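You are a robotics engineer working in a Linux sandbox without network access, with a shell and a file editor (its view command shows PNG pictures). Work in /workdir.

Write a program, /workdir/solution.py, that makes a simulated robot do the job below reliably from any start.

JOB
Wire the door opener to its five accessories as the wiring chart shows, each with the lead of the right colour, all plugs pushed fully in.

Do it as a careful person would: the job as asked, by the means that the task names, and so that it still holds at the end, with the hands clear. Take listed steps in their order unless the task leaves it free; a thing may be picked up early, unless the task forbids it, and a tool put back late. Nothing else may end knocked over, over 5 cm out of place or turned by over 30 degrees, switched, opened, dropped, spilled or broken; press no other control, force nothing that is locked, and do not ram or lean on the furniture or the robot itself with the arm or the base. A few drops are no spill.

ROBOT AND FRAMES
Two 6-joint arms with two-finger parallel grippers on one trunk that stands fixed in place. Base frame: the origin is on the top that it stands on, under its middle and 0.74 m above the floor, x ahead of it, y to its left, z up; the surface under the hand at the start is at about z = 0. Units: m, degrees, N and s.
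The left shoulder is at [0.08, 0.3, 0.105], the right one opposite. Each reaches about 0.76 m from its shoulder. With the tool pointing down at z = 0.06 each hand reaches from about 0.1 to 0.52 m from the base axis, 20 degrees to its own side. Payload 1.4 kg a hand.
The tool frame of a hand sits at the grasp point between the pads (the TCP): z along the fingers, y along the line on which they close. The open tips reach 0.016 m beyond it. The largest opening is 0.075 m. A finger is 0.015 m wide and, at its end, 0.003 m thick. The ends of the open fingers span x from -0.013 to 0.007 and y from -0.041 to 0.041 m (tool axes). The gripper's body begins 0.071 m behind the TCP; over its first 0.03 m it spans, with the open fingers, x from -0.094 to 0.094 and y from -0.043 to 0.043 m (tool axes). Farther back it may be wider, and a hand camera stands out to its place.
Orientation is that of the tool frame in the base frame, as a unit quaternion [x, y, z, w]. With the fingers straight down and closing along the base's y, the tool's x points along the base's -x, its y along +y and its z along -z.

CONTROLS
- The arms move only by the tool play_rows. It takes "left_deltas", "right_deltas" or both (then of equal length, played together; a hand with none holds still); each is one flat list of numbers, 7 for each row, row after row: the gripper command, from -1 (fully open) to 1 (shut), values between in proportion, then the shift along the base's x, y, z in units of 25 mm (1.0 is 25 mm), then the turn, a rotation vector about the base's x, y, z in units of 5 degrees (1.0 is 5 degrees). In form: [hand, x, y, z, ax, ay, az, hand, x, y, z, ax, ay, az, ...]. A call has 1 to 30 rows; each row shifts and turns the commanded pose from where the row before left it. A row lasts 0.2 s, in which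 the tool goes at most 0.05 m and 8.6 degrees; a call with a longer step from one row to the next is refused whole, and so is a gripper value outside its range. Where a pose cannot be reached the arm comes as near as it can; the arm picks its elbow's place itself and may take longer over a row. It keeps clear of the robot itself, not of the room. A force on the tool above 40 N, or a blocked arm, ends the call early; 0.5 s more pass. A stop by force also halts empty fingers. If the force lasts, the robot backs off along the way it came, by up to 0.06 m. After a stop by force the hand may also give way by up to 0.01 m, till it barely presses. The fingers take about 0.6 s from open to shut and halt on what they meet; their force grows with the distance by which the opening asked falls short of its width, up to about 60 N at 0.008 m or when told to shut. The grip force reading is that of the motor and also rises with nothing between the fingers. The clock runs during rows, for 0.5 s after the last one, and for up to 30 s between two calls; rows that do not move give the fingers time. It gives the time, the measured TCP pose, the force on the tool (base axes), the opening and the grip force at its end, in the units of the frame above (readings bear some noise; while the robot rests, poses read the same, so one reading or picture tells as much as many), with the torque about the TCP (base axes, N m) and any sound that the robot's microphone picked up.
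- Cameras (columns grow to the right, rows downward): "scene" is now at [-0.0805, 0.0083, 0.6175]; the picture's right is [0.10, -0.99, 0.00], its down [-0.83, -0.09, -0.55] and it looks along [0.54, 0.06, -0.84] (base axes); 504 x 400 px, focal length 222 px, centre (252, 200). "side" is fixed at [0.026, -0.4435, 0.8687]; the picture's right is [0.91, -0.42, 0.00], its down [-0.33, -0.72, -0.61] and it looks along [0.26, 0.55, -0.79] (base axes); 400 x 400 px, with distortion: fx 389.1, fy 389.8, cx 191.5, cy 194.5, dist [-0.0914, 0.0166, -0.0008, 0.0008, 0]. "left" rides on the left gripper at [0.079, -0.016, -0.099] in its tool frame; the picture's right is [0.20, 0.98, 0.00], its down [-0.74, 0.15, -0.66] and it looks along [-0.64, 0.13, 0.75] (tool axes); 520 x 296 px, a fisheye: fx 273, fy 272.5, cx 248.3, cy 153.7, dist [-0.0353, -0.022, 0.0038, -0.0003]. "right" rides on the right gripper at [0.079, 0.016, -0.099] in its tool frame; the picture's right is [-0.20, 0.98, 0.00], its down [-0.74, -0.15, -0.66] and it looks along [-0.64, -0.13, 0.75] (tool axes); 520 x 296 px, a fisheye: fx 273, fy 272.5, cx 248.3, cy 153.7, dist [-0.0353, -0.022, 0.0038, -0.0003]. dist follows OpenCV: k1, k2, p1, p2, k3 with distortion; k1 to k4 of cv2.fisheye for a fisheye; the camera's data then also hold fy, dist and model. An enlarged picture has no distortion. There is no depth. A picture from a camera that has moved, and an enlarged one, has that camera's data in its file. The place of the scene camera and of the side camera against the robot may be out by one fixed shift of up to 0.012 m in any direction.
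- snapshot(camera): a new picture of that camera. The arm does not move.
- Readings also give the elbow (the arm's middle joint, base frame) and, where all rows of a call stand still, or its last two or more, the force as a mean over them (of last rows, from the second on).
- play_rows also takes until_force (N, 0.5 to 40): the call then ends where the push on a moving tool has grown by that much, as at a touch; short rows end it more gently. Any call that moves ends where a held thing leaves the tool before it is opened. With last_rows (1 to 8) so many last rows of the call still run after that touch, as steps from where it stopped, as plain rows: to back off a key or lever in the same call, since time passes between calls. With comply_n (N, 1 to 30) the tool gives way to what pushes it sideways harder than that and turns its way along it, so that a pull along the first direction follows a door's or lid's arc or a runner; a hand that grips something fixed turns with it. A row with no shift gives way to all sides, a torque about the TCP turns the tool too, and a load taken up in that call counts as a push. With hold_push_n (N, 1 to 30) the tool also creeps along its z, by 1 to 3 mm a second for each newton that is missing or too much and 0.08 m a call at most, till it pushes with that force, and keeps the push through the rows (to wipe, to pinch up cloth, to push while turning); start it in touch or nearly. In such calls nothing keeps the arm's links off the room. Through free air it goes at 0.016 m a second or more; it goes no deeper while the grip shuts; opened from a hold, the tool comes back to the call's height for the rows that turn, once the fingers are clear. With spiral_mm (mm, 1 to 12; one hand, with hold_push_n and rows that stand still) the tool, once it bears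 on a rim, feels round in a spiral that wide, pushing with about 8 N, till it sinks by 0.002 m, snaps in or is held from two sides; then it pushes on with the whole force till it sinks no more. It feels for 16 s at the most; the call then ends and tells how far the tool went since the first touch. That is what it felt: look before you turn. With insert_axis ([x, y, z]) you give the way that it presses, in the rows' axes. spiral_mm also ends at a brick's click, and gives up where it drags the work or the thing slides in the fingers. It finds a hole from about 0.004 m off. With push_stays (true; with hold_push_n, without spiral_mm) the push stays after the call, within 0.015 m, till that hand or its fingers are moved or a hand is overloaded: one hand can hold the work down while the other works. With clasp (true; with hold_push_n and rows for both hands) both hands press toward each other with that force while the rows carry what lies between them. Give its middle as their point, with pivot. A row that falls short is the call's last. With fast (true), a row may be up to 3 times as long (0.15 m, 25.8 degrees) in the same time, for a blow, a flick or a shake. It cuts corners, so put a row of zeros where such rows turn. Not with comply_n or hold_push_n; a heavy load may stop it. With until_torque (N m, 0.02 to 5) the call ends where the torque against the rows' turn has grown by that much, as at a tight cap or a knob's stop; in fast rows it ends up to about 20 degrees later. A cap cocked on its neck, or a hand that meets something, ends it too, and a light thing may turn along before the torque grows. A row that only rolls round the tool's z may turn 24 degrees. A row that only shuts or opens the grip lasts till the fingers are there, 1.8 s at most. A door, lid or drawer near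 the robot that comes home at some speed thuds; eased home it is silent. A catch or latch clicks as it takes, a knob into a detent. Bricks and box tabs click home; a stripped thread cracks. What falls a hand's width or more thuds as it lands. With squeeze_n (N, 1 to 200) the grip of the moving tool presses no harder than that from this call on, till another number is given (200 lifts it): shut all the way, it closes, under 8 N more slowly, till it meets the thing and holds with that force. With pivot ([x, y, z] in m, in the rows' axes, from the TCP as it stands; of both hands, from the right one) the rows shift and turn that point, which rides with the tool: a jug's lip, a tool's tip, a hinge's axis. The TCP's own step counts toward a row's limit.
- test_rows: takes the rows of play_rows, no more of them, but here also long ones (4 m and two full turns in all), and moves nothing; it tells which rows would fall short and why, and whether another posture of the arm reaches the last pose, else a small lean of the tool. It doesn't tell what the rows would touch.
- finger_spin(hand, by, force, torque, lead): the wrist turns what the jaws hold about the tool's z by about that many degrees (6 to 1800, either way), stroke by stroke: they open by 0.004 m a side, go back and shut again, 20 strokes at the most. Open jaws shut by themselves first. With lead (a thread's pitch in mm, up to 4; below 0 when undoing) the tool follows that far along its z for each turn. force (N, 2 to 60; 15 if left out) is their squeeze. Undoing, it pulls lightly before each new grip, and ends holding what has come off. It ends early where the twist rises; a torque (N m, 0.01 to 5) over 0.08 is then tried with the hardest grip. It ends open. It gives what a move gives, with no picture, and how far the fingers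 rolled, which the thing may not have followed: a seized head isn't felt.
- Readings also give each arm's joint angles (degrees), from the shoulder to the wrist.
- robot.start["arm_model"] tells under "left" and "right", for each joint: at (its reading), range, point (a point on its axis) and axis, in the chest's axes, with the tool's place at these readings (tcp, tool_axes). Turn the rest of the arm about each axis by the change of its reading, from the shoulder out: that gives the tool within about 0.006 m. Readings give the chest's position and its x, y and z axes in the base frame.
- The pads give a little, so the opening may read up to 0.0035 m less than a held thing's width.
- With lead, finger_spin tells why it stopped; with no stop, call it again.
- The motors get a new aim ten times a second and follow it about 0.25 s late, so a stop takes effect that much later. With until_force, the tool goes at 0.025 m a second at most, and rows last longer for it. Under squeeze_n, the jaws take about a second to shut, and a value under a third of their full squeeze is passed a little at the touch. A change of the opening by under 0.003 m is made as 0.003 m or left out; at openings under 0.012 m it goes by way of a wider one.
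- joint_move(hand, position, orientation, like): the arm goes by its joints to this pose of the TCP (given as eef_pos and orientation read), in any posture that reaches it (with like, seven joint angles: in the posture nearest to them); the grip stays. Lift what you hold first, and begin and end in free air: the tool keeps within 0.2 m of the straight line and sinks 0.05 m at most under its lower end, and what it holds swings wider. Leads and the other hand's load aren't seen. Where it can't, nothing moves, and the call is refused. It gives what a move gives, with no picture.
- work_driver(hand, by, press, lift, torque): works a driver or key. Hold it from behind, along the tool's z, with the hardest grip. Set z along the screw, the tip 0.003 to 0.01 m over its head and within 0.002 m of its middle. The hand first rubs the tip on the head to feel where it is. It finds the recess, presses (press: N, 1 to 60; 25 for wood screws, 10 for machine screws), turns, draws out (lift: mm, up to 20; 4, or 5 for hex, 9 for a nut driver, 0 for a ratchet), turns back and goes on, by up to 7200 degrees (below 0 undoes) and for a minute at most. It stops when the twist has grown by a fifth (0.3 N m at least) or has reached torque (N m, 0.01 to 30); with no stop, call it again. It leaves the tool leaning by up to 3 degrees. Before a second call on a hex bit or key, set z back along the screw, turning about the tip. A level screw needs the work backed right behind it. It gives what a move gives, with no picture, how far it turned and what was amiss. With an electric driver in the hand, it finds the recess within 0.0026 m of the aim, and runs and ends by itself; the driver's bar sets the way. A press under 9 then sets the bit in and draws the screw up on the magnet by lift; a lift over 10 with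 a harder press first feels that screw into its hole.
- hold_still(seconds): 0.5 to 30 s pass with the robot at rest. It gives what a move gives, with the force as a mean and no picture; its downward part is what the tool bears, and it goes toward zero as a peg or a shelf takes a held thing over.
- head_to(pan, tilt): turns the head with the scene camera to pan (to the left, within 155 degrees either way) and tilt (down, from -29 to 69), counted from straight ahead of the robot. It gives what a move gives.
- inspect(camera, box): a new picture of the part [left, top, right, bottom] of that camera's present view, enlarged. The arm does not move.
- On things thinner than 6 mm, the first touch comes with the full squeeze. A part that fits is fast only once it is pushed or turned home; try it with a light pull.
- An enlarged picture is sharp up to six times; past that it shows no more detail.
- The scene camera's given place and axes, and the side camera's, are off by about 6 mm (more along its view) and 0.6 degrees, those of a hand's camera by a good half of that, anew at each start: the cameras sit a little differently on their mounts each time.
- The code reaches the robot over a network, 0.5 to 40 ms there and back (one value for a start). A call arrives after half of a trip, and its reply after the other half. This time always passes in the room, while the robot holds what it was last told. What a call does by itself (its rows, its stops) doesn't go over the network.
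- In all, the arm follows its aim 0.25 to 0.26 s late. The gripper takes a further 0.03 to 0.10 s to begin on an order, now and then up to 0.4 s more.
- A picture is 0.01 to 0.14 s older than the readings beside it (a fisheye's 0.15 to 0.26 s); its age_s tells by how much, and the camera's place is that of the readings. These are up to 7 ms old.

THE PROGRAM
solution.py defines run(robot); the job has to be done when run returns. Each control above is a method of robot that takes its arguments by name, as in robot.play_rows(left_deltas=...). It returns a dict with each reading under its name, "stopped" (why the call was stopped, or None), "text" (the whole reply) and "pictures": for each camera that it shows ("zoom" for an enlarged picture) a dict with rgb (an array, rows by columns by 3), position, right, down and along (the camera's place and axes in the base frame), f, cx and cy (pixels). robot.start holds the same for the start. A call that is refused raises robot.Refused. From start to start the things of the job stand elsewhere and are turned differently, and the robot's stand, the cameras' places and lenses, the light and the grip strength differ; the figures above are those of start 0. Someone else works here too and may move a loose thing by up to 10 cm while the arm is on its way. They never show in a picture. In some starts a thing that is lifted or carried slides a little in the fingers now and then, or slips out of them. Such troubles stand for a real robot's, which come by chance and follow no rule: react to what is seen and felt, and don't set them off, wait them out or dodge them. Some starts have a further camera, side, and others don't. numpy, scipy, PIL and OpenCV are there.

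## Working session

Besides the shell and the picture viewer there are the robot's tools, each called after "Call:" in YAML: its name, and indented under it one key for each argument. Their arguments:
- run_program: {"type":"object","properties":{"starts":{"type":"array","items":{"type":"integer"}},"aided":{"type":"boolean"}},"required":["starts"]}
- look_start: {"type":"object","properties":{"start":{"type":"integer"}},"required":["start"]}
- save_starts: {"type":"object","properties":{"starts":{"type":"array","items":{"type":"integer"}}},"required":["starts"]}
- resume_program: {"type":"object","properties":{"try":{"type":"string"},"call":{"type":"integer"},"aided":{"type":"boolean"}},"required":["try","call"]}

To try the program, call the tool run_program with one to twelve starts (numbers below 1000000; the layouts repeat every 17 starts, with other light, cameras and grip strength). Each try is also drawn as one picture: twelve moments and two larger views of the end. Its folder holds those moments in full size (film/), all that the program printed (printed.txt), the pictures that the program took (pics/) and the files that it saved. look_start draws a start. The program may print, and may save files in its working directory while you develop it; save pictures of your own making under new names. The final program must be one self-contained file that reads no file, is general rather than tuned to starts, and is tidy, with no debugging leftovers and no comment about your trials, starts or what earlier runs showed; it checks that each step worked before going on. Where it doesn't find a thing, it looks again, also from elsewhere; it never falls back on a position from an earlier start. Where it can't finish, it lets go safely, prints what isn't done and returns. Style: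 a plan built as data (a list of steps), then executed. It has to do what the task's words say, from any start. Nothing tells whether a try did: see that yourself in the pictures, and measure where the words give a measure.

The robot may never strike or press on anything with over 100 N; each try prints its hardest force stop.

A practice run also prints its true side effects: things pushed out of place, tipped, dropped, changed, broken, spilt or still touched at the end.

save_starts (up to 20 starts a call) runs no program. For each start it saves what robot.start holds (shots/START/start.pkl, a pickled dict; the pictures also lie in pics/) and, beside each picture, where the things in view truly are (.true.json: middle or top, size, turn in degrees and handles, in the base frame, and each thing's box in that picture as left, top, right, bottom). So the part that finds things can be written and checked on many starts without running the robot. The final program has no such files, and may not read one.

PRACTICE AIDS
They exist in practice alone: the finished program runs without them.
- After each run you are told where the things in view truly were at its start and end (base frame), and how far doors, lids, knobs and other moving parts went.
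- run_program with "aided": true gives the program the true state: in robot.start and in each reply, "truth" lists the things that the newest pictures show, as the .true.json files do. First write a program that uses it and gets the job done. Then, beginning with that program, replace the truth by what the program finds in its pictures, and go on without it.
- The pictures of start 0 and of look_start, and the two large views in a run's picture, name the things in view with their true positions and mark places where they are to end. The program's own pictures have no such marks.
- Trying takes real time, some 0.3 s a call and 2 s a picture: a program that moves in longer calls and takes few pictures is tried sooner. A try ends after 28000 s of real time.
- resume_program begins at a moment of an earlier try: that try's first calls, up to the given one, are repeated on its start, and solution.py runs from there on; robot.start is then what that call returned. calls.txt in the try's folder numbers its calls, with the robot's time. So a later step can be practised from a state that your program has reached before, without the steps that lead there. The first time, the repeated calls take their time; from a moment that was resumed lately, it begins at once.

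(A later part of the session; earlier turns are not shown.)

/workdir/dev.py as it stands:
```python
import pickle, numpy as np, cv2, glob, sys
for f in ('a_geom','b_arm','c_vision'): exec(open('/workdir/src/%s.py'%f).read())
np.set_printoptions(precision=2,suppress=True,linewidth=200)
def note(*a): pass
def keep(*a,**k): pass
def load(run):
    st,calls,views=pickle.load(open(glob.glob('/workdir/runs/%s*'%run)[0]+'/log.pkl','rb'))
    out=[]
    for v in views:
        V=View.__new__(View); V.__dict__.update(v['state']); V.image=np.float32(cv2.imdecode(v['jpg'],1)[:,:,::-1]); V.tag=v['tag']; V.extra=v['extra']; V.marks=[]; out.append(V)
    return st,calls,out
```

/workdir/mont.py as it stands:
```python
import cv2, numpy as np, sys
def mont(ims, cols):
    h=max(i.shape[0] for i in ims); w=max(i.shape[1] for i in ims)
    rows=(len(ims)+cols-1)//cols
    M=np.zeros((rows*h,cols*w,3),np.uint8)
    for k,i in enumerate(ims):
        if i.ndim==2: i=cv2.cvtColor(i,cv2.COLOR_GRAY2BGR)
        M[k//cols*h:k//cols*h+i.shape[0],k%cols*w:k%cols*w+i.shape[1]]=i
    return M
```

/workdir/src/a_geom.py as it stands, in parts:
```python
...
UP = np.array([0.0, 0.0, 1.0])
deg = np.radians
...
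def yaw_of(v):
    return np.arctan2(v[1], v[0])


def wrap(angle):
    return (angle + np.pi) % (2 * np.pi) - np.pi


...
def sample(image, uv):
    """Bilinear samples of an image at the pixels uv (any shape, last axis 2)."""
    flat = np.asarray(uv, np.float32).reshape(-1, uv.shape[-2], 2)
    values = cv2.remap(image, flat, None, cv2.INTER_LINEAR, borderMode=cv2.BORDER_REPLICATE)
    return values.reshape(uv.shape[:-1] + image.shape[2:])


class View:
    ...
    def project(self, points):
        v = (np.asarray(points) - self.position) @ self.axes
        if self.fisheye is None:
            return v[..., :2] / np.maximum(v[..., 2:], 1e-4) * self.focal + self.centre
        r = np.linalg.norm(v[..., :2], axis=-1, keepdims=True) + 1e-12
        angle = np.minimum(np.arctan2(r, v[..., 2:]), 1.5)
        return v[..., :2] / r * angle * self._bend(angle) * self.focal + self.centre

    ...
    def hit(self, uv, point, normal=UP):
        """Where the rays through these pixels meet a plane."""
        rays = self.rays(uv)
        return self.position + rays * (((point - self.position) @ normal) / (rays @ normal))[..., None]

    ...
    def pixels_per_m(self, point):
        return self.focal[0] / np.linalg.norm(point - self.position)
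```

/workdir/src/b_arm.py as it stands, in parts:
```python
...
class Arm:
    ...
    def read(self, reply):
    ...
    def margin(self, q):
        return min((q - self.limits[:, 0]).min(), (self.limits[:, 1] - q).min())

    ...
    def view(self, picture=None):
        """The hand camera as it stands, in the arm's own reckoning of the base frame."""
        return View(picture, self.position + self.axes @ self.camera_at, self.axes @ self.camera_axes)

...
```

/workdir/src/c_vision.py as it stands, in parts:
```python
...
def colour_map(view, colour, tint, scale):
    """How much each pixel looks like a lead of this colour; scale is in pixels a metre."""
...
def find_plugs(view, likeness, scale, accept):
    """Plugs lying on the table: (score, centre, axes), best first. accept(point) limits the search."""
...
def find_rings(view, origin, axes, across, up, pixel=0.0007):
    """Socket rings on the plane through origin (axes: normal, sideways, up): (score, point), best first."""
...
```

View /workdir/v/a.png

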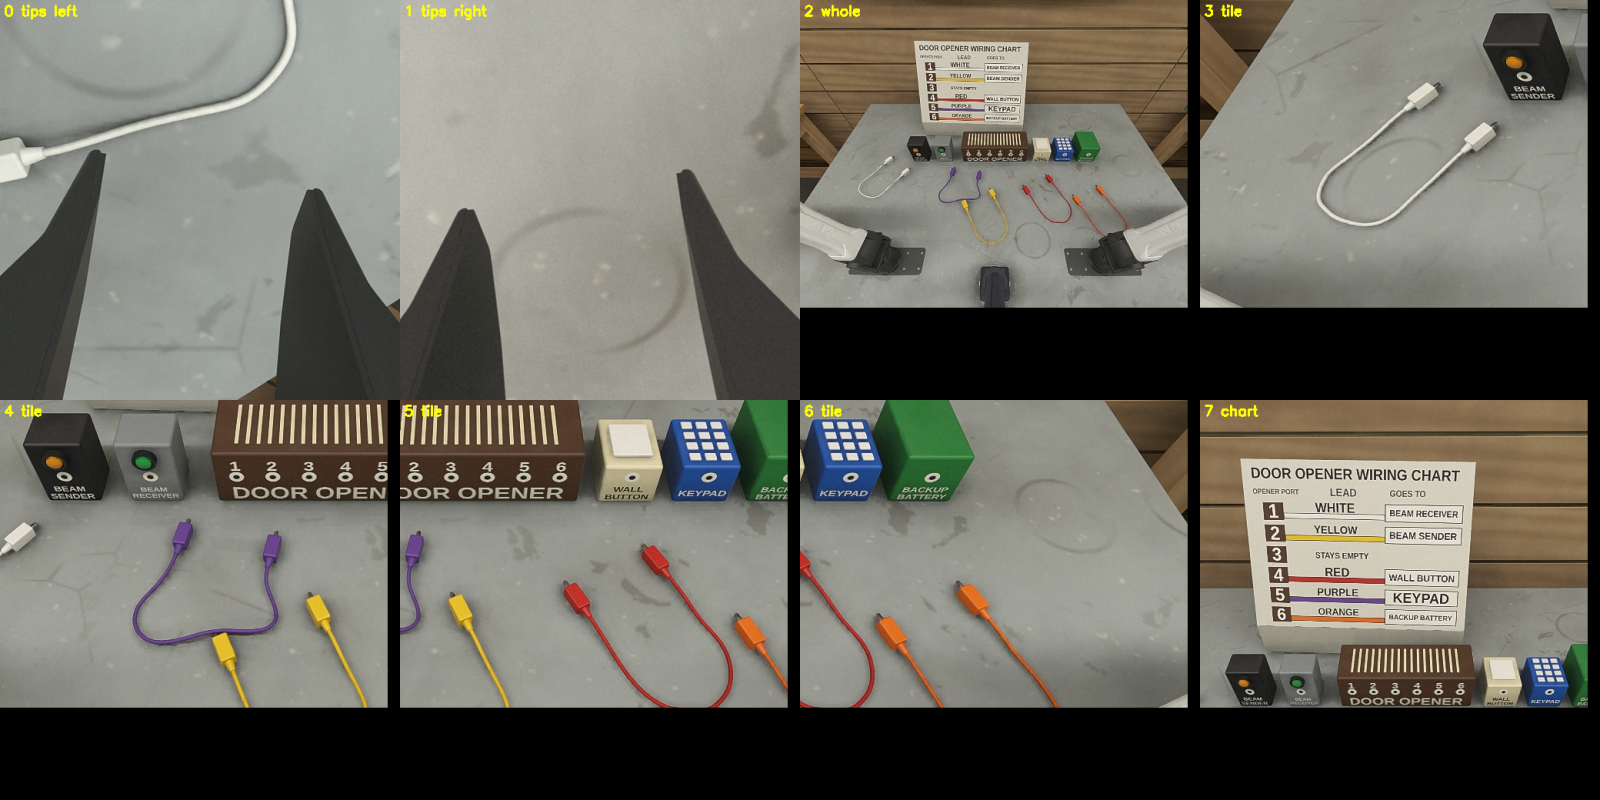

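Call:
run_program:
  starts: [0,1,2,3,4,5,6,7,8,9,12,14]
  aided: true

```text
start 0: the program ran to its end; ended at 14 s after 13 calls; force stops 0; side effects: none; picture: runs/015_start0/film.png
truly, at the start (base frame, m): yellow lead middle [0.161, 0.079, 0.003]; yellow plug middle [0.261, 0.04, 0.008], turned -83.0 degrees; yellow plug middle [0.25, 0.139, 0.008], turned -83.0 degrees; white lead middle [0.222, 0.265, 0.003]; white plug middle [0.319, 0.217, 0.008], turned -89.0 degrees; white plug middle [0.316, 0.317, 0.008], turned -89.0 degrees; red lead middle [0.215, -0.102, 0.003]; red plug middle [0.321, -0.087, 0.008], turned -110.0 degrees; red plug middle [0.287, -0.181, 0.008], turned -110.0 degrees; purple lead middle [0.254, 0.071, 0.003]; purple plug middle [0.336, 0.142, 0.008], turned -77.0 degrees; purple plug middle [0.358, 0.044, 0.008], turned -77.0 degrees; orange lead middle [0.275, -0.207, 0.003]; orange plug middle [0.373, -0.163, 0.008], turned -94.0 degrees; orange plug middle [0.366, -0.263, 0.008], turned -94.0 degrees; wiring chart middle [0.66, 0.119, 0.168], turned -85.0 degrees
truly, at the end (base frame, m): yellow lead middle [0.161, 0.079, 0.003]; yellow plug middle [0.261, 0.04, 0.008], turned -83.0 degrees; yellow plug middle [0.25, 0.139, 0.008], turned -83.0 degrees; white lead middle [0.222, 0.265, 0.003]; white plug middle [0.319, 0.217, 0.008], turned -89.0 degrees; white plug middle [0.316, 0.317, 0.008], turned -89.0 degrees; red lead middle [0.215, -0.102, 0.003]; red plug middle [0.321, -0.087, 0.008], turned -110.0 degrees; red plug middle [0.287, -0.181, 0.008], turned -110.0 degrees; purple lead middle [0.254, 0.071, 0.003]; purple plug middle [0.336, 0.142, 0.008], turned -77.0 degrees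; purple plug middle [0.358, 0.044, 0.008], turned -77.0 degrees; orange lead middle [0.275, -0.207, 0.003]; orange plug middle [0.373, -0.163, 0.008], turned -94.0 degrees; orange plug middle [0.366, -0.263, 0.008], turned -94.0 degrees

start 1: the program ran to its end; ended at 14 s after 13 calls; force stops 0; side effects: none; picture: runs/015_start1/film.png
truly, at the start (base frame, m): yellow lead middle [0.222, -0.009, 0.003]; yellow plug middle [0.328, 0.011, 0.008], turned -54.0 degrees; yellow plug middle [0.271, 0.083, 0.008], turned -57.0 degrees; white lead middle [0.237, 0.235, 0.003]; white plug middle [0.322, 0.168, 0.008], turned -100.0 degrees; white plug middle [0.34, 0.267, 0.008], turned -100.0 degrees; red lead middle [0.271, -0.175, 0.003]; red plug middle [0.361, -0.116, 0.008], turned -85.0 degrees; red plug middle [0.371, -0.216, 0.008], turned -84.0 degrees; purple lead middle [0.24, 0.005, 0.006]; purple plug middle [0.355, 0.054, 0.008], turned -87.0 degrees; purple plug middle [0.311, -0.066, 0.008], turned -100.0 degrees; orange lead middle [0.24, -0.286, 0.003]; orange plug middle [0.347, -0.294, 0.008], turned -122.0 degrees; orange plug middle [0.295, -0.379, 0.008], turned -122.0 degrees; wiring chart middle [0.676, 0.023, 0.168], turned -89.0 degrees
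truly, at the end (base frame, m): yellow lead middle [0.222, -0.009, 0.003]; yellow plug middle [0.328, 0.011, 0.008], turned -54.0 degrees; yellow plug middle [0.271, 0.083, 0.008], turned -57.0 degrees; white lead middle [0.237, 0.235, 0.003]; white plug middle [0.322, 0.168, 0.008], turned -100.0 degrees; white plug middle [0.34, 0.267, 0.008], turned -100.0 degrees; red lead middle [0.271, -0.175, 0.003]; red plug middle [0.361, -0.116, 0.008], turned -85.0 degrees; red plug middle [0.371, -0.216, 0.008], turned -84.0 degrees; purple lead middle [0.24, 0.005, 0.006]; purple plug middle [0.355, 0.054, 0.008], turned -87.0 degrees; purple plug middle [0.311, -0.066, 0.008], turned -100.0 degrees; orange lead middle [0.24, -0.286, 0.003]; orange plug middle [0.347, -0.294, 0.008], turned -122.0 degrees; orange plug middle [0.295, -0.379, 0.008], turned -122.0 degrees

start 2: the program ran to its end; ended at 14 s after 13 calls; force stops 0; side effects: none; picture: runs/015_start2/film.png
truly, at the start (base frame, m): yellow lead middle [0.22, 0.188, 0.005]; yellow plug middle [0.313, 0.134, 0.008], turned -92.0 degrees; yellow plug middle [0.317, 0.234, 0.008], turned -92.0 degrees; white lead middle [0.23, 0.277, 0.003]; white plug middle [0.338, 0.287, 0.008], turned -57.0 degrees; white plug middle [0.283, 0.371, 0.008], turned -57.0 degrees; red lead middle [0.146, -0.01, 0.003]; red plug middle [0.252, 0.009, 0.008], turned -108.0 degrees; red plug middle [0.222, -0.087, 0.008], turned -108.0 degrees; purple lead middle [0.275, -0.108, 0.003]; purple plug middle [0.365, -0.058, 0.008], turned -91.0 degrees; purple plug middle [0.364, -0.158, 0.008], turned -91.0 degrees; orange lead middle [0.242, -0.335, 0.003]; orange plug middle [0.325, -0.267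, 0.008], turned -78.0 degrees; orange plug middle [0.346, -0.365, 0.008], turned -78.0 degrees; wiring chart middle [0.663, 0.018, 0.168], turned -93.0 degrees
truly, at the end (base frame, m): yellow lead middle [0.22, 0.188, 0.005]; yellow plug middle [0.313, 0.134, 0.008], turned -92.0 degrees; yellow plug middle [0.317, 0.234, 0.008], turned -92.0 degrees; white lead middle [0.23, 0.277, 0.003]; white plug middle [0.338, 0.287, 0.008], turned -57.0 degrees; white plug middle [0.283, 0.371, 0.008], turned -57.0 degrees; red lead middle [0.146, -0.01, 0.003]; red plug middle [0.252, 0.009, 0.008], turned -108.0 degrees; red plug middle [0.222, -0.087, 0.008], turned -108.0 degrees; purple lead middle [0.275, -0.108, 0.003]; purple plug middle [0.365, -0.058, 0.008], turned -91.0 degrees; purple plug middle [0.364, -0.158, 0.008], turned -91.0 degrees; orange lead middle [0.242, -0.335, 0.003]; orange plug middle [0.325, -0.267, 0.008], turned -78.0 degrees; orange plug middle [0.346, -0.365, 0.008], turned -78.0 degrees

start 3: the program ran to its end; ended at 14 s after 13 calls; force stops 0; side effects: none; picture: runs/015_start3/film.png
truly, at the start (base frame, m): yellow lead middle [0.156, -0.044, 0.004]; yellow plug middle [0.263, -0.055, 0.008], turned -68.0 degrees; yellow plug middle [0.226, 0.038, 0.008], turned -68.0 degrees; white lead middle [0.256, 0.277, 0.003]; white plug middle [0.363, 0.265, 0.008], turned -69.0 degrees; white plug middle [0.326, 0.358, 0.008], turned -69.0 degrees; red lead middle [0.245, -0.202, 0.003]; red plug middle [0.35, -0.179, 0.008], turned -106.0 degrees; red plug middle [0.323, -0.276, 0.008], turned -106.0 degrees; purple lead middle [0.247, -0.038, 0.003]; purple plug middle [0.333, 0.033, 0.008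], turned -88.0 degrees; purple plug middle [0.337, -0.067, 0.008], turned -88.0 degrees; orange lead middle [0.207, -0.372, 0.003]; orange plug middle [0.306, -0.332, 0.008], turned -96.0 degrees; orange plug middle [0.296, -0.431, 0.008], turned -96.0 degrees; wiring chart middle [0.649, 0.009, 0.168], turned -88.0 degrees
truly, at the end (base frame, m): yellow lead middle [0.156, -0.044, 0.004]; yellow plug middle [0.263, -0.055, 0.008], turned -68.0 degrees; yellow plug middle [0.226, 0.038, 0.008], turned -68.0 degrees; white lead middle [0.256, 0.277, 0.003]; white plug middle [0.363, 0.265, 0.008], turned -69.0 degrees; white plug middle [0.326, 0.358, 0.008], turned -69.0 degrees; red lead middle [0.245, -0.202, 0.003]; red plug middle [0.35, -0.179, 0.008], turned -106.0 degrees; red plug middle [0.323, -0.276, 0.008], turned -106.0 degrees; purple lead middle [0.247, -0.038, 0.003]; purple plug middle [0.333, 0.033, 0.008], turned -88.0 degrees; purple plug middle [0.337, -0.067, 0.008], turned -88.0 degrees; orange lead middle [0.207, -0.372, 0.003]; orange plug middle [0.306, -0.332, 0.008], turned -96.0 degrees; orange plug middle [0.296, -0.431, 0.008], turned -96.0 degrees

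start 4: the program ran to its end; ended at 14 s after 13 calls; force stops 0; side effects: none; picture: runs/015_start4/film.png
truly, at the start (base frame, m): yellow lead middle [0.216, 0.188, 0.003]; yellow plug middle [0.277, 0.1, 0.008], turned -117.0 degrees; yellow plug middle [0.323, 0.189, 0.008], turned -117.0 degrees; white lead middle [0.255, 0.331, 0.003]; white plug middle [0.349, 0.279, 0.008], turned -91.0 degrees; white plug middle [0.351, 0.379, 0.008], turned -91.0 degrees; red lead middle [0.253, -0.115, 0.003]; red plug middle [0.357, -0.086, 0.008], turned -102.0 degrees; red plug middle [0.336, -0.184, 0.008], turned -102.0 degrees; purple lead middle [0.266, 0.073, 0.003]; purple plug middle [0.367, 0.109, 0.008], turned -98.0 degrees; purple plug middle [0.353, 0.01, 0.008], turned -98.0 degrees; orange lead middle [0.2, -0.253, 0.003]; orange plug middle [0.306, -0.269, 0.008], turned -126.0 degrees; orange plug middle [0.247, -0.349, 0.008], turned -126.0 degrees; wiring chart middle [0.636, 0.037, 0.168], turned -90.0 degrees
truly, at the end (base frame, m): yellow lead middle [0.216, 0.188, 0.003]; yellow plug middle [0.277, 0.1, 0.008], turned -117.0 degrees; yellow plug middle [0.323, 0.189, 0.008], turned -117.0 degrees; white lead middle [0.255, 0.331, 0.003]; white plug middle [0.349, 0.279, 0.008], turned -91.0 degrees; white plug middle [0.351, 0.379, 0.008], turned -91.0 degrees; red lead middle [0.253, -0.115, 0.003]; red plug middle [0.357, -0.086, 0.008], turned -102.0 degrees; red plug middle [0.336, -0.184, 0.008], turned -102.0 degrees; purple lead middle [0.266, 0.073, 0.003]; purple plug middle [0.367, 0.109, 0.008], turned -98.0 degrees; purple plug middle [0.353, 0.01, 0.008], turned -98.0 degrees; orange lead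 middle [0.2, -0.253, 0.003]; orange plug middle [0.306, -0.269, 0.008], turned -126.0 degrees; orange plug middle [0.247, -0.349, 0.008], turned -126.0 degrees

start 5: the program ran to its end; ended at 14 s after 13 calls; force stops 0; side effects: none; picture: runs/015_start5/film.png
truly, at the start (base frame, m): yellow lead middle [0.255, 0.011, 0.003]; yellow plug middle [0.363, -0.001, 0.008], turned -70.0 degrees; yellow plug middle [0.323, 0.097, 0.008], turned -65.0 degrees; white lead middle [0.19, 0.281, 0.003]; white plug middle [0.295, 0.259, 0.008], turned -74.0 degrees; white plug middle [0.267, 0.355, 0.008], turned -74.0 degrees; red lead middle [0.174, -0.084, 0.003]; red plug middle [0.241, 0.0, 0.008], turned -67.0 degrees; red plug middle [0.281, -0.091, 0.008], turned -66.0 degrees; purple lead middle [0.245, 0.008, 0.004]; purple plug middle [0.347, 0.043, 0.008], turned -98.0 degrees; purple plug middle [0.332, -0.049, 0.008], turned -93.0 degrees; orange lead middle [0.185, -0.374, 0.003]; orange plug middle [0.253, -0.29, 0.008], turned -67.0 degrees; orange plug middle [0.292, -0.382, 0.008], turned -67.0 degrees; wiring chart middle [0.654, -0.029, 0.168], turned -86.0 degrees
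truly, at the end (base frame, m): yellow lead middle [0.255, 0.011, 0.003]; yellow plug middle [0.363, -0.001, 0.008], turned -70.0 degrees; yellow plug middle [0.323, 0.097, 0.008], turned -65.0 degrees; white lead middle [0.19, 0.281, 0.003]; white plug middle [0.295, 0.259, 0.008], turned -74.0 degrees; white plug middle [0.267, 0.355, 0.008], turned -74.0 degrees; red lead middle [0.174, -0.084, 0.003]; red plug middle [0.241, 0.0, 0.008], turned -67.0 degrees; red plug middle [0.281, -0.091, 0.008], turned -66.0 degrees; purple lead middle [0.245, 0.008, 0.004]; purple plug middle [0.347, 0.043, 0.008], turned -98.0 degrees; purple plug middle [0.332, -0.049, 0.008], turned -93.0 degrees; orange lead middle [0.185, -0.374, 0.003]; orange plug middle [0.253, -0.29, 0.008], turned -67.0 degrees; orange plug middle [0.292, -0.382, 0.008], turned -67.0 degrees

start 6: the program ran to its end; ended at 14 s after 13 calls; force stops 0; side effects: none; picture: runs/015_start6/film.png
truly, at the start (base frame, m): yellow lead middle [0.242, 0.136, 0.003]; yellow plug middle [0.342, 0.094, 0.008], turned -85.0 degrees; yellow plug middle [0.333, 0.194, 0.008], turned -85.0 degrees; white lead middle [0.181, 0.329, 0.003]; white plug middle [0.26, 0.256, 0.008], turned -105.0 degrees; white plug middle [0.286, 0.353, 0.008], turned -105.0 degrees; red lead middle [0.2, -0.095, 0.003]; red plug middle [0.281, -0.024, 0.008], turned -77.0 degrees; red plug middle [0.304, -0.121, 0.008], turned -77.0 degrees; purple lead middle [0.247, 0.062, 0.004]; purple plug middle [0.325, 0.135, 0.008], turned -74.0 degrees; purple plug middle [0.352, 0.039, 0.008], turned -74.0 degrees; orange lead middle [0.229, -0.364, 0.003]; orange plug middle [0.293, -0.278, 0.008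], turned -64.0 degrees; orange plug middle [0.336, -0.368, 0.008], turned -64.0 degrees; wiring chart middle [0.651, 0.017, 0.168], turned -92.0 degrees
truly, at the end (base frame, m): yellow lead middle [0.242, 0.136, 0.003]; yellow plug middle [0.342, 0.094, 0.008], turned -85.0 degrees; yellow plug middle [0.333, 0.194, 0.008], turned -85.0 degrees; white lead middle [0.181, 0.329, 0.003]; white plug middle [0.26, 0.256, 0.008], turned -105.0 degrees; white plug middle [0.286, 0.353, 0.008], turned -105.0 degrees; red lead middle [0.2, -0.095, 0.003]; red plug middle [0.281, -0.024, 0.008], turned -77.0 degrees; red plug middle [0.304, -0.121, 0.008], turned -77.0 degrees; purple lead middle [0.247, 0.062, 0.004]; purple plug middle [0.325, 0.135, 0.008], turned -74.0 degrees; purple plug middle [0.352, 0.039, 0.008], turned -74.0 degrees; orange lead middle [0.229, -0.364, 0.003]; orange plug middle [0.293, -0.278, 0.008], turned -64.0 degrees; orange plug middle [0.336, -0.368, 0.008], turned -64.0 degrees

start 7: the program ran to its end; ended at 14 s after 13 calls; force stops 0; side effects: none; picture: runs/015_start7/film.png
truly, at the start (base frame, m): yellow lead middle [0.23, 0.206, 0.004]; yellow plug middle [0.31, 0.134, 0.008], turned -104.0 degrees; yellow plug middle [0.335, 0.231, 0.008], turned -104.0 degrees; white lead middle [0.183, 0.255, 0.003]; white plug middle [0.266, 0.186, 0.008], turned -102.0 degrees; white plug middle [0.287, 0.284, 0.008], turned -102.0 degrees; red lead middle [0.218, -0.134, 0.003]; red plug middle [0.326, -0.132, 0.008], turned -117.0 degrees; red plug middle [0.281, -0.221, 0.008], turned -117.0 degrees; purple lead middle [0.252, 0.041, 0.003]; purple plug middle [0.356, 0.069, 0.008], turned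 -103.0 degrees; purple plug middle [0.334, -0.028, 0.008], turned -103.0 degrees; orange lead middle [0.273, -0.309, 0.003]; orange plug middle [0.373, -0.272, 0.008], turned -97.0 degrees; orange plug middle [0.36, -0.371, 0.008], turned -97.0 degrees; wiring chart middle [0.665, -0.021, 0.168], turned -93.0 degrees
truly, at the end (base frame, m): yellow lead middle [0.23, 0.206, 0.004]; yellow plug middle [0.31, 0.134, 0.008], turned -104.0 degrees; yellow plug middle [0.335, 0.231, 0.008], turned -104.0 degrees; white lead middle [0.183, 0.255, 0.003]; white plug middle [0.266, 0.186, 0.008], turned -102.0 degrees; white plug middle [0.287, 0.284, 0.008], turned -102.0 degrees; red lead middle [0.218, -0.134, 0.003]; red plug middle [0.326, -0.132, 0.008], turned -117.0 degrees; red plug middle [0.281, -0.221, 0.008], turned -117.0 degrees; purple lead middle [0.252, 0.041, 0.003]; purple plug middle [0.356, 0.069, 0.008], turned -103.0 degrees; purple plug middle [0.334, -0.028, 0.008], turned -103.0 degrees; orange lead middle [0.273, -0.309, 0.003]; orange plug middle [0.373, -0.272, 0.008], turned -97.0 degrees; orange plug middle [0.36, -0.371, 0.008], turned -97.0 degrees

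start 8: the program ran to its end; ended at 14 s after 13 calls; force stops 0; side effects: none; picture: runs/015_start8/film.png
truly, at the start (base frame, m): yellow lead middle [0.189, -0.023, 0.004]; yellow plug middle [0.286, -0.073, 0.008], turned -88.0 degrees; yellow plug middle [0.282, 0.029, 0.008], turned -92.0 degrees; white lead middle [0.181, 0.259, 0.003]; white plug middle [0.273, 0.204, 0.008], turned -94.0 degrees; white plug middle [0.279, 0.303, 0.008], turned -94.0 degrees; red lead middle [0.181, -0.218, 0.003]; red plug middle [0.254, -0.139, 0.008], turned -71.0 degrees; red plug middle [0.288, -0.234, 0.008], turned -71.0 degrees; purple lead middle [0.257, 0.045, 0.003]; purple plug middle [0.356, 0.086, 0.008], turned -95.0 degrees; purple plug middle [0.347, -0.014, 0.008], turned -95.0 degrees; orange lead middle [0.243, -0.462, 0.003]; orange plug middle [0.292, -0.366, 0.008], turned -55.0 degrees; orange plug middle [0.35, -0.448, 0.008], turned -55.0 degrees; wiring chart middle [0.641, -0.111, 0.168], turned -95.0 degrees
truly, at the end (base frame, m): yellow lead middle [0.189, -0.023, 0.004]; yellow plug middle [0.286, -0.073, 0.008], turned -88.0 degrees; yellow plug middle [0.282, 0.029, 0.008], turned -92.0 degrees; white lead middle [0.181, 0.259, 0.003]; white plug middle [0.273, 0.204, 0.008], turned -94.0 degrees; white plug middle [0.279, 0.303, 0.008], turned -94.0 degrees; red lead middle [0.181, -0.218, 0.003]; red plug middle [0.254, -0.139, 0.008], turned -71.0 degrees; red plug middle [0.288, -0.234, 0.008], turned -71.0 degrees; purple lead middle [0.257, 0.045, 0.003]; purple plug middle [0.356, 0.086, 0.008], turned -95.0 degrees; purple plug middle [0.347, -0.014, 0.008], turned -95.0 degrees; orange lead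 middle [0.243, -0.462, 0.003]; orange plug middle [0.292, -0.366, 0.008], turned -55.0 degrees; orange plug middle [0.35, -0.448, 0.008], turned -55.0 degrees

start 9: the program ran to its end; ended at 14 s after 13 calls; force stops 0; side effects: none; picture: runs/015_start9/film.png
truly, at the start (base frame, m): yellow lead middle [0.194, 0.162, 0.003]; yellow plug middle [0.292, 0.117, 0.008], turned -87.0 degrees; yellow plug middle [0.286, 0.217, 0.008], turned -87.0 degrees; white lead middle [0.295, 0.399, 0.003]; white plug middle [0.371, 0.322, 0.008], turned -108.0 degrees; white plug middle [0.401, 0.417, 0.008], turned -108.0 degrees; red lead middle [0.237, -0.047, 0.004]; red plug middle [0.333, 0.001, 0.008], turned -91.0 degrees; red plug middle [0.331, -0.099, 0.008], turned -92.0 degrees; purple lead middle [0.256, 0.002, 0.003]; purple plug middle [0.35, 0.054, 0.008], turned -89.0 degrees; purple plug middle [0.352, -0.046, 0.008], turned -89.0 degrees; orange lead middle [0.259, -0.358, 0.003]; orange plug middle [0.36, -0.322, 0.008], turned -98.0 degrees; orange plug middle [0.347, -0.421, 0.008], turned -98.0 degrees; wiring chart middle [0.674, 0.033, 0.168], turned -91.0 degrees
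truly, at the end (base frame, m): yellow lead middle [0.194, 0.162, 0.003]; yellow plug middle [0.292, 0.117, 0.008], turned -87.0 degrees; yellow plug middle [0.286, 0.217, 0.008], turned -87.0 degrees; white lead middle [0.295, 0.399, 0.003]; white plug middle [0.371, 0.322, 0.008], turned -108.0 degrees; white plug middle [0.401, 0.417, 0.008], turned -108.0 degrees; red lead middle [0.237, -0.047, 0.004]; red plug middle [0.333, 0.001, 0.008], turned -91.0 degrees; red plug middle [0.331, -0.099, 0.008], turned -92.0 degrees; purple lead middle [0.256, 0.002, 0.003]; purple plug middle [0.35, 0.054, 0.008], turned -89.0 degrees; purple plug middle [0.352, -0.046, 0.008], turned -89.0 degrees; orange lead middle [0.259, -0.358, 0.003]; orange plug middle [0.36, -0.322, 0.008], turned -98.0 degrees; orange plug middle [0.347, -0.421, 0.008], turned -98.0 degrees

start 12: the program ran to its end; ended at 14 s after 13 calls; force stops 0; side effects: none; picture: runs/015_start12/film.png
truly, at the start (base frame, m): yellow lead middle [0.267, 0.207, 0.003]; yellow plug middle [0.341, 0.132, 0.008], turned -110.0 degrees; yellow plug middle [0.375, 0.227, 0.008], turned -110.0 degrees; white lead middle [0.184, 0.362, 0.003]; white plug middle [0.229, 0.264, 0.008], turned -128.0 degrees; white plug middle [0.29, 0.343, 0.008], turned -128.0 degrees; red lead middle [0.254, -0.158, 0.003]; red plug middle [0.346, -0.102, 0.008], turned -87.0 degrees; red plug middle [0.352, -0.202, 0.008], turned -86.0 degrees; purple lead middle [0.244, -0.019, 0.003]; purple plug middle [0.326, 0.05, 0.008], turned -78.0 degrees; purple plug middle [0.347, -0.048, 0.008], turned -78.0 degrees; orange lead middle [0.197, -0.257, 0.003]; orange plug middle [0.293, -0.286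, 0.008], turned -134.0 degrees; orange plug middle [0.257, -0.335, 0.008], turned -117.0 degrees; wiring chart middle [0.672, -0.056, 0.168], turned -89.0 degrees
truly, at the end (base frame, m): yellow lead middle [0.267, 0.207, 0.003]; yellow plug middle [0.341, 0.132, 0.008], turned -110.0 degrees; yellow plug middle [0.375, 0.227, 0.008], turned -110.0 degrees; white lead middle [0.184, 0.362, 0.003]; white plug middle [0.229, 0.264, 0.008], turned -128.0 degrees; white plug middle [0.29, 0.343, 0.008], turned -128.0 degrees; red lead middle [0.254, -0.158, 0.003]; red plug middle [0.346, -0.102, 0.008], turned -87.0 degrees; red plug middle [0.352, -0.202, 0.008], turned -86.0 degrees; purple lead middle [0.244, -0.019, 0.003]; purple plug middle [0.326, 0.05, 0.008], turned -78.0 degrees; purple plug middle [0.347, -0.048, 0.008], turned -78.0 degrees; orange lead middle [0.197, -0.257, 0.003]; orange plug middle [0.293, -0.286, 0.008], turned -134.0 degrees; orange plug middle [0.257, -0.335, 0.008], turned -117.0 degrees

start 14: the program ran to its end; ended at 14 s after 13 calls; force stops 0; side effects: none; picture: runs/015_start14/film.png
truly, at the start (base frame, m): yellow lead middle [0.254, 0.028, 0.004]; yellow plug middle [0.355, -0.004, 0.008], turned -78.0 degrees; yellow plug middle [0.339, 0.096, 0.008], turned -79.0 degrees; white lead middle [0.214, 0.284, 0.003]; white plug middle [0.322, 0.277, 0.008], turned -66.0 degrees; white plug middle [0.281, 0.368, 0.008], turned -66.0 degrees; red lead middle [0.185, -0.184, 0.003]; red plug middle [0.236, -0.089, 0.008], turned -56.0 degrees; red plug middle [0.292, -0.172, 0.008], turned -56.0 degrees; purple lead middle [0.216, 0.018, 0.003]; purple plug middle [0.316, 0.053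, 0.008], turned -99.0 degrees; purple plug middle [0.305, -0.046, 0.008], turned -97.0 degrees; orange lead middle [0.26, -0.242, 0.003]; orange plug middle [0.356, -0.176, 0.008], turned -95.0 degrees; orange plug middle [0.348, -0.276, 0.008], turned -95.0 degrees; wiring chart middle [0.649, 0.028, 0.168], turned -87.0 degrees
truly, at the end (base frame, m): yellow lead middle [0.254, 0.028, 0.004]; yellow plug middle [0.355, -0.004, 0.008], turned -78.0 degrees; yellow plug middle [0.339, 0.096, 0.008], turned -79.0 degrees; white lead middle [0.214, 0.284, 0.003]; white plug middle [0.322, 0.277, 0.008], turned -66.0 degrees; white plug middle [0.281, 0.368, 0.008], turned -66.0 degrees; red lead middle [0.185, -0.184, 0.003]; red plug middle [0.236, -0.089, 0.008], turned -56.0 degrees; red plug middle [0.292, -0.172, 0.008], turned -56.0 degrees; purple lead middle [0.216, 0.018, 0.003]; purple plug middle [0.316, 0.053, 0.008], turned -99.0 degrees; purple plug middle [0.305, -0.046, 0.008], turned -97.0 degrees; orange lead middle [0.26, -0.242, 0.003]; orange plug middle [0.356, -0.176, 0.008], turned -95.0 degrees; orange plug middle [0.348, -0.276, 0.008], turned -95.0 degrees
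```

```bash
cd /workdir && cat > an7.py <<'E'
from dev import *
import time
for run in sorted(glob.glob('runs/01[45]_*')):
    st,calls,V=load(run[5:]+'*' if False else run[5:]) if False else (None,None,None)
E
python3 - <<'E'
s=open('/workdir/dev.py').read()
s=s.replace("glob.glob('/workdir/runs/%s*'%run)[0]","(glob.glob('/workdir/runs/%s'%run) or glob.glob('/workdir/runs/%s*'%run))[0]")
s=s.replace("for f in ('a_geom','b_arm','c_vision'): exec(open('/workdir/src/%s.py'%f).read())","for f in sorted(glob.glob('/workdir/src/[a-w]_*.py')): exec(compile(open(f).read(),f,'exec'))")
open('/workdir/dev.py','w').write(s)
E
cat > an7.py <<'E'
from dev import *
import time
for run in sorted(glob.glob('runs/01[45]_*')):
    st,calls,V=load(run[5:]); t0=time.process_time()
    P=[]
    for v,y in zip(V[3:7],(0.42,0.14,-0.14,-0.42)):
        for s,p in find_rings(v,np.array([0.43,y,0.045]),np.eye(3),(-0.22,0.22),(-0.06,0.06)):
            P.append((s,v.hit(v.project(p),UP*0.045)))
    P.sort(key=lambda f:-f[0]); P=[f for i,f in enumerate(P) if all(np.linalg.norm(f[1]-g[1])>0.008 for g in P[:i])]
    P.sort(key=lambda f:-f[1][1])
    print(run[9:],'%.1f'%(time.process_time()-t0),' '.join('%d,%d:%d'%(p[0]*1000,p[1]*1000,s*100) for s,p in P))
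    whole=V[2]; tint=np.median(sample(whole.image,whole.project(np.array([[x,y,0] for x in np.linspace(0.15,0.38,20) for y in np.linspace(-0.25,0.25,30)]))),0); tint/=tint.mean()
    out=[]
    for col in ('white','yellow','purple','red','orange'):
        T=[t for t in V[2].extra['truth'] if t['name']==col+' plug']
        F=[]
        for v in V[3:7]:
            sc=v.pixels_per_m(v.hit(v.size/2,UP*0))
            F+=find_plugs(v,colour_map(v,col,tint,sc),sc,lambda p:p[0]<0.405 or (p[0]<0.45 and abs(p[1])>0.39))
        F.sort(key=lambda f:-f[0]); F=[f for i,f in enumerate(F) if all(np.linalg.norm(f[1]-g[1])>0.014 for g in F[:i])]
        for s,c,R in F:
            t=min(T,key=lambda t:np.linalg.norm(c-t['centre'])); d=np.linalg.norm(c-t['centre'])
            out.append('%s%d/%d/%d'%(col[0],s*100,d*1000,np.degrees(wrap(yaw_of(R[:,0])-deg(t['yaw']+90)))))
    print('    ','%.1f'%(time.process_time()-t0),' '.join(out))
E
python3 an7.py
```

```text
start10 0.2 411,285:93 411,191:92 411,96:94 411,56:95 392,27:82 412,16:94 392,-20:86 411,-23:95 411,-62:95 392,-95:82 411,-102:95 411,-182:93 412,-267:94 412,-357:94
     1.4 w67/4/0 w63/4/0 y85/2/0 y85/3/0 p82/4/-2 p80/3/-2 r81/3/-4 r80/3/-4 o85/2/2 o84/3/2
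start0 0.2 416,324:93 417,230:94 417,135:95 417,96:94 398,64:82 417,55:96 398,16:87 417,15:95 417,-24:95 418,-64:95 418,-145:95 418,-230:94 418,-321:95
     1.5 w69/13/0 w64/14/0 y78/13/4 y76/13/4 p84/14/0 p84/15/0 r81/15/-4 r78/14/-4 o81/16/4 o77/15/4
start1 0.2 408,296:92 407,198:94 406,103:95 406,62:94 386,33:82 405,22:96 404,-17:95 404,-57:96 403,-97:96 402,-177:95 402,-262:95 401,-351:95
     1.4 w72/9/-2 w72/8/-2 y85/10/0 y81/10/2 p83/9/-2 p83/10/-2 r79/11/-6 r78/11/-4 o81/13/-4 o78/13/-4
start12 0.2 428,291:93 429,194:93 430,96:95 431,55:94 431,14:95 412,-23:87 431,-26:94 432,-67:94 413,-101:84 433,-108:94 434,-191:94 435,-279:94 436,-372:94
     1.5 w71/9/2 w66/10/2 y81/13/-4 y79/13/-4 p87/17/0 p86/15/0 r83/21/-4 r82/20/-2 o83/24/2 o80/23/-4
start14 0.2 421,289:94 420,194:95 420,99:95 420,59:95 419,19:95 400,-17:89 419,-20:95 418,-59:95 399,-92:81 418,-99:95 418,-178:95 417,-262:95 417,-351:95
     1.5 w78/5/0 w70/7/0 y82/5/0 y81/6/0 p79/4/-4 p78/4/-2 r82/5/2 r80/5/2 o78/4/-6 o75/4/4
start2 0.2 435,284:92 434,188:91 433,91:93 433,50:93 413,21:85 433,9:94 412,-27:82 433,-31:93 432,-71:92 432,-112:93 431,-194:93 431,-280:93 430,-371:92
     1.4 w78/18/2 w73/19/2 y86/19/2 y86/18/2 p86/21/0 p84/20/0 r77/17/6 r75/15/6 o86/20/0 o86/20/0 o50/935/36
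start3 0.2 417,242:94 417,147:93 416,50:95 416,10:96 416,-29:95 396,-64:85 415,-69:95 414,-109:94 414,-150:95 414,-230:95 413,-315:95 413,-404:94
     1.5 w79/4/2 w68/6/2 y84/1/2 y84/1/2 p85/1/-2 p82/0/-2 r79/0/4 r78/0/4 o80/1/-6 o79/1/-6 o63/984/90
start4 0.2 409,287:94 409,192:94 408,97:95 408,57:94 383,29:85 408,17:94 389,-20:85 408,-22:95 408,-62:94 407,-101:94 407,-182:95 407,-266:94 407,-357:92
     1.0 w73/5/0 w62/4/0 y85/4/2 y83/5/2 p78/6/-4 p78/5/-4 r82/5/0 r82/7/0 o84/7/0 o84/7/0
start5 0.2 410,278:94 411,184:93 411,90:95 411,50:94 411,11:95 392,-26:83 411,-28:96 411,-68:96 392,-100:82 411,-108:96 412,-187:96 412,-272:95 412,-362:95
     1.3 w66/10/-4 w63/8/8 y85/10/0 y80/9/4 p81/9/2 p78/9/-4 r81/9/0 r80/8/0 o85/7/0 o85/8/0 o48/946/-155
start6 0.2 418,295:95 417,199:94 416,104:95 416,64:96 415,24:95 395,-13:86 414,-15:94 414,-55:96 414,-95:96 413,-174:95 412,-258:96 411,-346:95
     1.2 w75/7/2 w67/8/2 y76/6/-4 y76/5/-4 p83/4/-4 p80/5/-4 r82/4/0 r82/4/0 o85/8/-2 o84/6/-2
start7 0.2 425,284:91 424,188:93 423,93:94 422,53:94 402,24:85 421,13:95 401,-23:89 421,-26:94 420,-66:93 420,-106:93 419,-186:94 418,-270:94 417,-361:94
     1.5 w68/9/0 w65/11/0 y83/9/2 y83/11/2 p83/9/0 p82/8/0 r81/8/2 r80/6/2 o84/8/-4 o84/6/-4 o47/928/54
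start8 0.2 418,234:92 418,139:93 420,43:94 420,3:94 420,-36:95 401,-72:82 420,-77:94 421,-117:95 421,-157:95 422,-238:95 423,-325:94 424,-416:95
     1.4 w67/6/4 w65/6/4 y86/9/-2 y83/7/2 p79/8/4 p79/8/4 r79/10/4 r79/10/4 o88/13/0 o87/14/0 o58/1001/-131
start9 0.2 422,280:94 423,185:93 424,89:95 425,49:95 425,8:95 406,-29:85 425,-31:94 426,-72:95 427,-112:95 428,-194:96 429,-282:95 430,-375:96
     1.3 w70/12/6 w60/11/6 y82/13/-2 y80/12/-2 p87/16/0 p86/15/0 r85/15/0 r81/16/2 o86/27/-4 o86/24/-4 o50/975/91
```

```bash
cd /workdir && cat > src/d_text.py <<'E'


# ---------------------------------------------------------------- lettering

ACCESSORIES = ["BEAM SENDER", "BEAM RECEIVER", "WALL BUTTON", "KEYPAD", "BACKUP BATTERY"]
LETTER_WIDTHS = {"I": 28, "L": 61, "T": 61, "E": 67, "P": 67, "S": 67, "V": 67, "Y": 67, "O": 78, "M": 83, "W": 94}


def flatten(view, origin, axes, across, up, pixel):
    """A square-on picture of the plane through origin (axes: into it, leftward, up), as read from the front."""
    u, v = np.meshgrid(np.arange(across[1], across[0], -pixel), np.arange(up[1], up[0], -pixel))
    points = origin + u[..., None] * axes[:, 1] + v[..., None] * axes[:, 2]
    image = cv2.GaussianBlur(view.image, (0, 0), max(0.3, 0.4 * pixel * view.pixels_per_m(origin)))
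    return sample(image, view.project(points)), points


@functools.lru_cache(None)
def lettering(word):
    """A word in bold capitals, 72 pixels high, with a margin."""
    cells = []
    for letter in word:
        glyph = np.zeros((140, 140), np.uint8)
        cv2.putText(glyph, letter, (15, 110), cv2.FONT_HERSHEY_SIMPLEX, 3.0, 255, 13)
        x, y, w, h = cv2.boundingRect(glyph)
        glyph = cv2.resize(glyph[y:y + h, x:x + w], (LETTER_WIDTHS.get(letter, 72) - 10, 72))
        cells.append(np.pad(glyph, ((0, 0), (5, 5))))
    return np.float32(np.pad(np.hstack(cells), 16))


def name_scores(ink, heights):
    """How well each accessory's name shows in a picture of ink, with capitals of about these pixel heights."""
    ink = cv2.GaussianBlur(np.float32(ink), (0, 0), 0.7)

    def score(word):
        best = 0.0
        for height in np.geomspace(*heights, 10):
            for stretch in np.geomspace(0.75, 1.2, 8):
                pattern = cv2.resize(lettering(word), None, fx=stretch * height / 72, fy=height / 72,
                                     interpolation=cv2.INTER_AREA)
                if pattern.shape[0] <= ink.shape[0] and pattern.shape[1] <= ink.shape[1]:
                    pattern = cv2.GaussianBlur(pattern, (0, 0), 1.2)
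                    best = max(best, cv2.matchTemplate(ink, pattern, cv2.TM_CCOEFF_NORMED).max())
        return best

    scores = {word: score(word) for word in set(" ".join(ACCESSORIES).split())}
    return np.array([np.average([scores[w] for w in name.split()], weights=[len(w) ** 2 for w in name.split()])
                     for name in ACCESSORIES])


def label_scores(view, socket, axes):
    """Name scores of the label under a socket."""
    grey = flatten(view, socket, axes, (-0.04, 0.04), (-0.046, -0.008), 0.0005)[0].mean(2)
    light_face = np.median(grey[:16, 50:-50]) > np.mean(grey[16:-12, 50:-50])
    return name_scores(-grey if light_face else grey, (11, 22))
E
sed -i '1i import functools\n' src/a_geom.py
cat > an8.py <<'E'
from dev import *
from mont import mont
import time
ims=[];ch=[]
for run in sorted(glob.glob('runs/01[45]_*')):
    st,calls,V=load(run[5:]); t0=time.process_time()
    P=[]
    for v,y in zip(V[3:7],(0.42,0.14,-0.14,-0.42)):
        for s,p in find_rings(v,np.array([0.43,y,0.045]),np.eye(3),(-0.22,0.22),(-0.06,0.06)):
            if s>0.9: P.append((-abs(v.project(p)[0]-252),v.hit(v.project(p),UP*0.045),v))
    P.sort(key=lambda f:-f[0]); P=[f for i,f in enumerate(P) if all(np.linalg.norm(f[1]-g[1])>0.008 for g in P[:i])]
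    P.sort(key=lambda f:-f[1][1])
    S=np.array([label_scores(v,p,np.eye(3)) for _,p,v in P[:2]+P[-3:]])
    ims+=[np.uint8(flatten(v,p,np.eye(3),(-0.04, 0.04), (-0.046, -0.008), 0.0005)[0][:,:,::-1]) for _,p,v in P[:2]+P[-3:]]
    print(run[9:],np.diag(S),np.diag(S)-(S-np.eye(5)).max(1),'%.1f'%(time.process_time()-t0))
    ch.append(np.uint8(flatten(V[7],np.array([0.65,0,0]),np.eye(3),(-0.36,0.38),(0.0,0.37),0.002)[0][:,:,::-1]))
cv2.imwrite('v/a.png',np.vstack([mont(ims,10)[:,:1480],mont(ch[:12],4)]))
E
python3 an8.py
```

```text
start10 [0.94 0.9  0.88 0.91 0.91] [0.31 0.2  0.33 0.35 0.24] 1.3
start0 [0.9  0.89 0.88 0.87 0.92] [0.27 0.2  0.31 0.32 0.27] 1.3
start1 [0.91 0.88 0.89 0.87 0.9 ] [0.3  0.17 0.33 0.32 0.21] 1.3
start12 [0.87 0.86 0.87 0.87 0.91] [0.24 0.14 0.29 0.29 0.25] 1.3
start14 [0.92 0.93 0.9  0.92 0.91] [0.29 0.19 0.32 0.35 0.23] 1.3
start2 [0.87 0.88 0.86 0.89 0.91] [0.2  0.14 0.33 0.3  0.23] 1.3
start3 [0.89 0.89 0.89 0.87 0.91] [0.28 0.18 0.32 0.32 0.23] 1.3
start4 [0.94 0.91 0.91 0.9  0.92] [0.29 0.17 0.32 0.3  0.23] 1.3
start5 [0.91 0.89 0.89 0.89 0.91] [0.29 0.18 0.34 0.29 0.24] 1.3
start6 [0.91 0.88 0.87 0.87 0.88] [0.31 0.19 0.3  0.35 0.24] 1.3
start7 [0.93 0.91 0.89 0.9  0.9 ] [0.29 0.15 0.32 0.31 0.2 ] 1.3
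start8 [0.88 0.92 0.88 0.9  0.92] [0.25 0.2  0.31 0.32 0.26] 1.3
start9 [0.92 0.9  0.86 0.84 0.89] [0.31 0.2  0.33 0.29 0.26] 1.3
```

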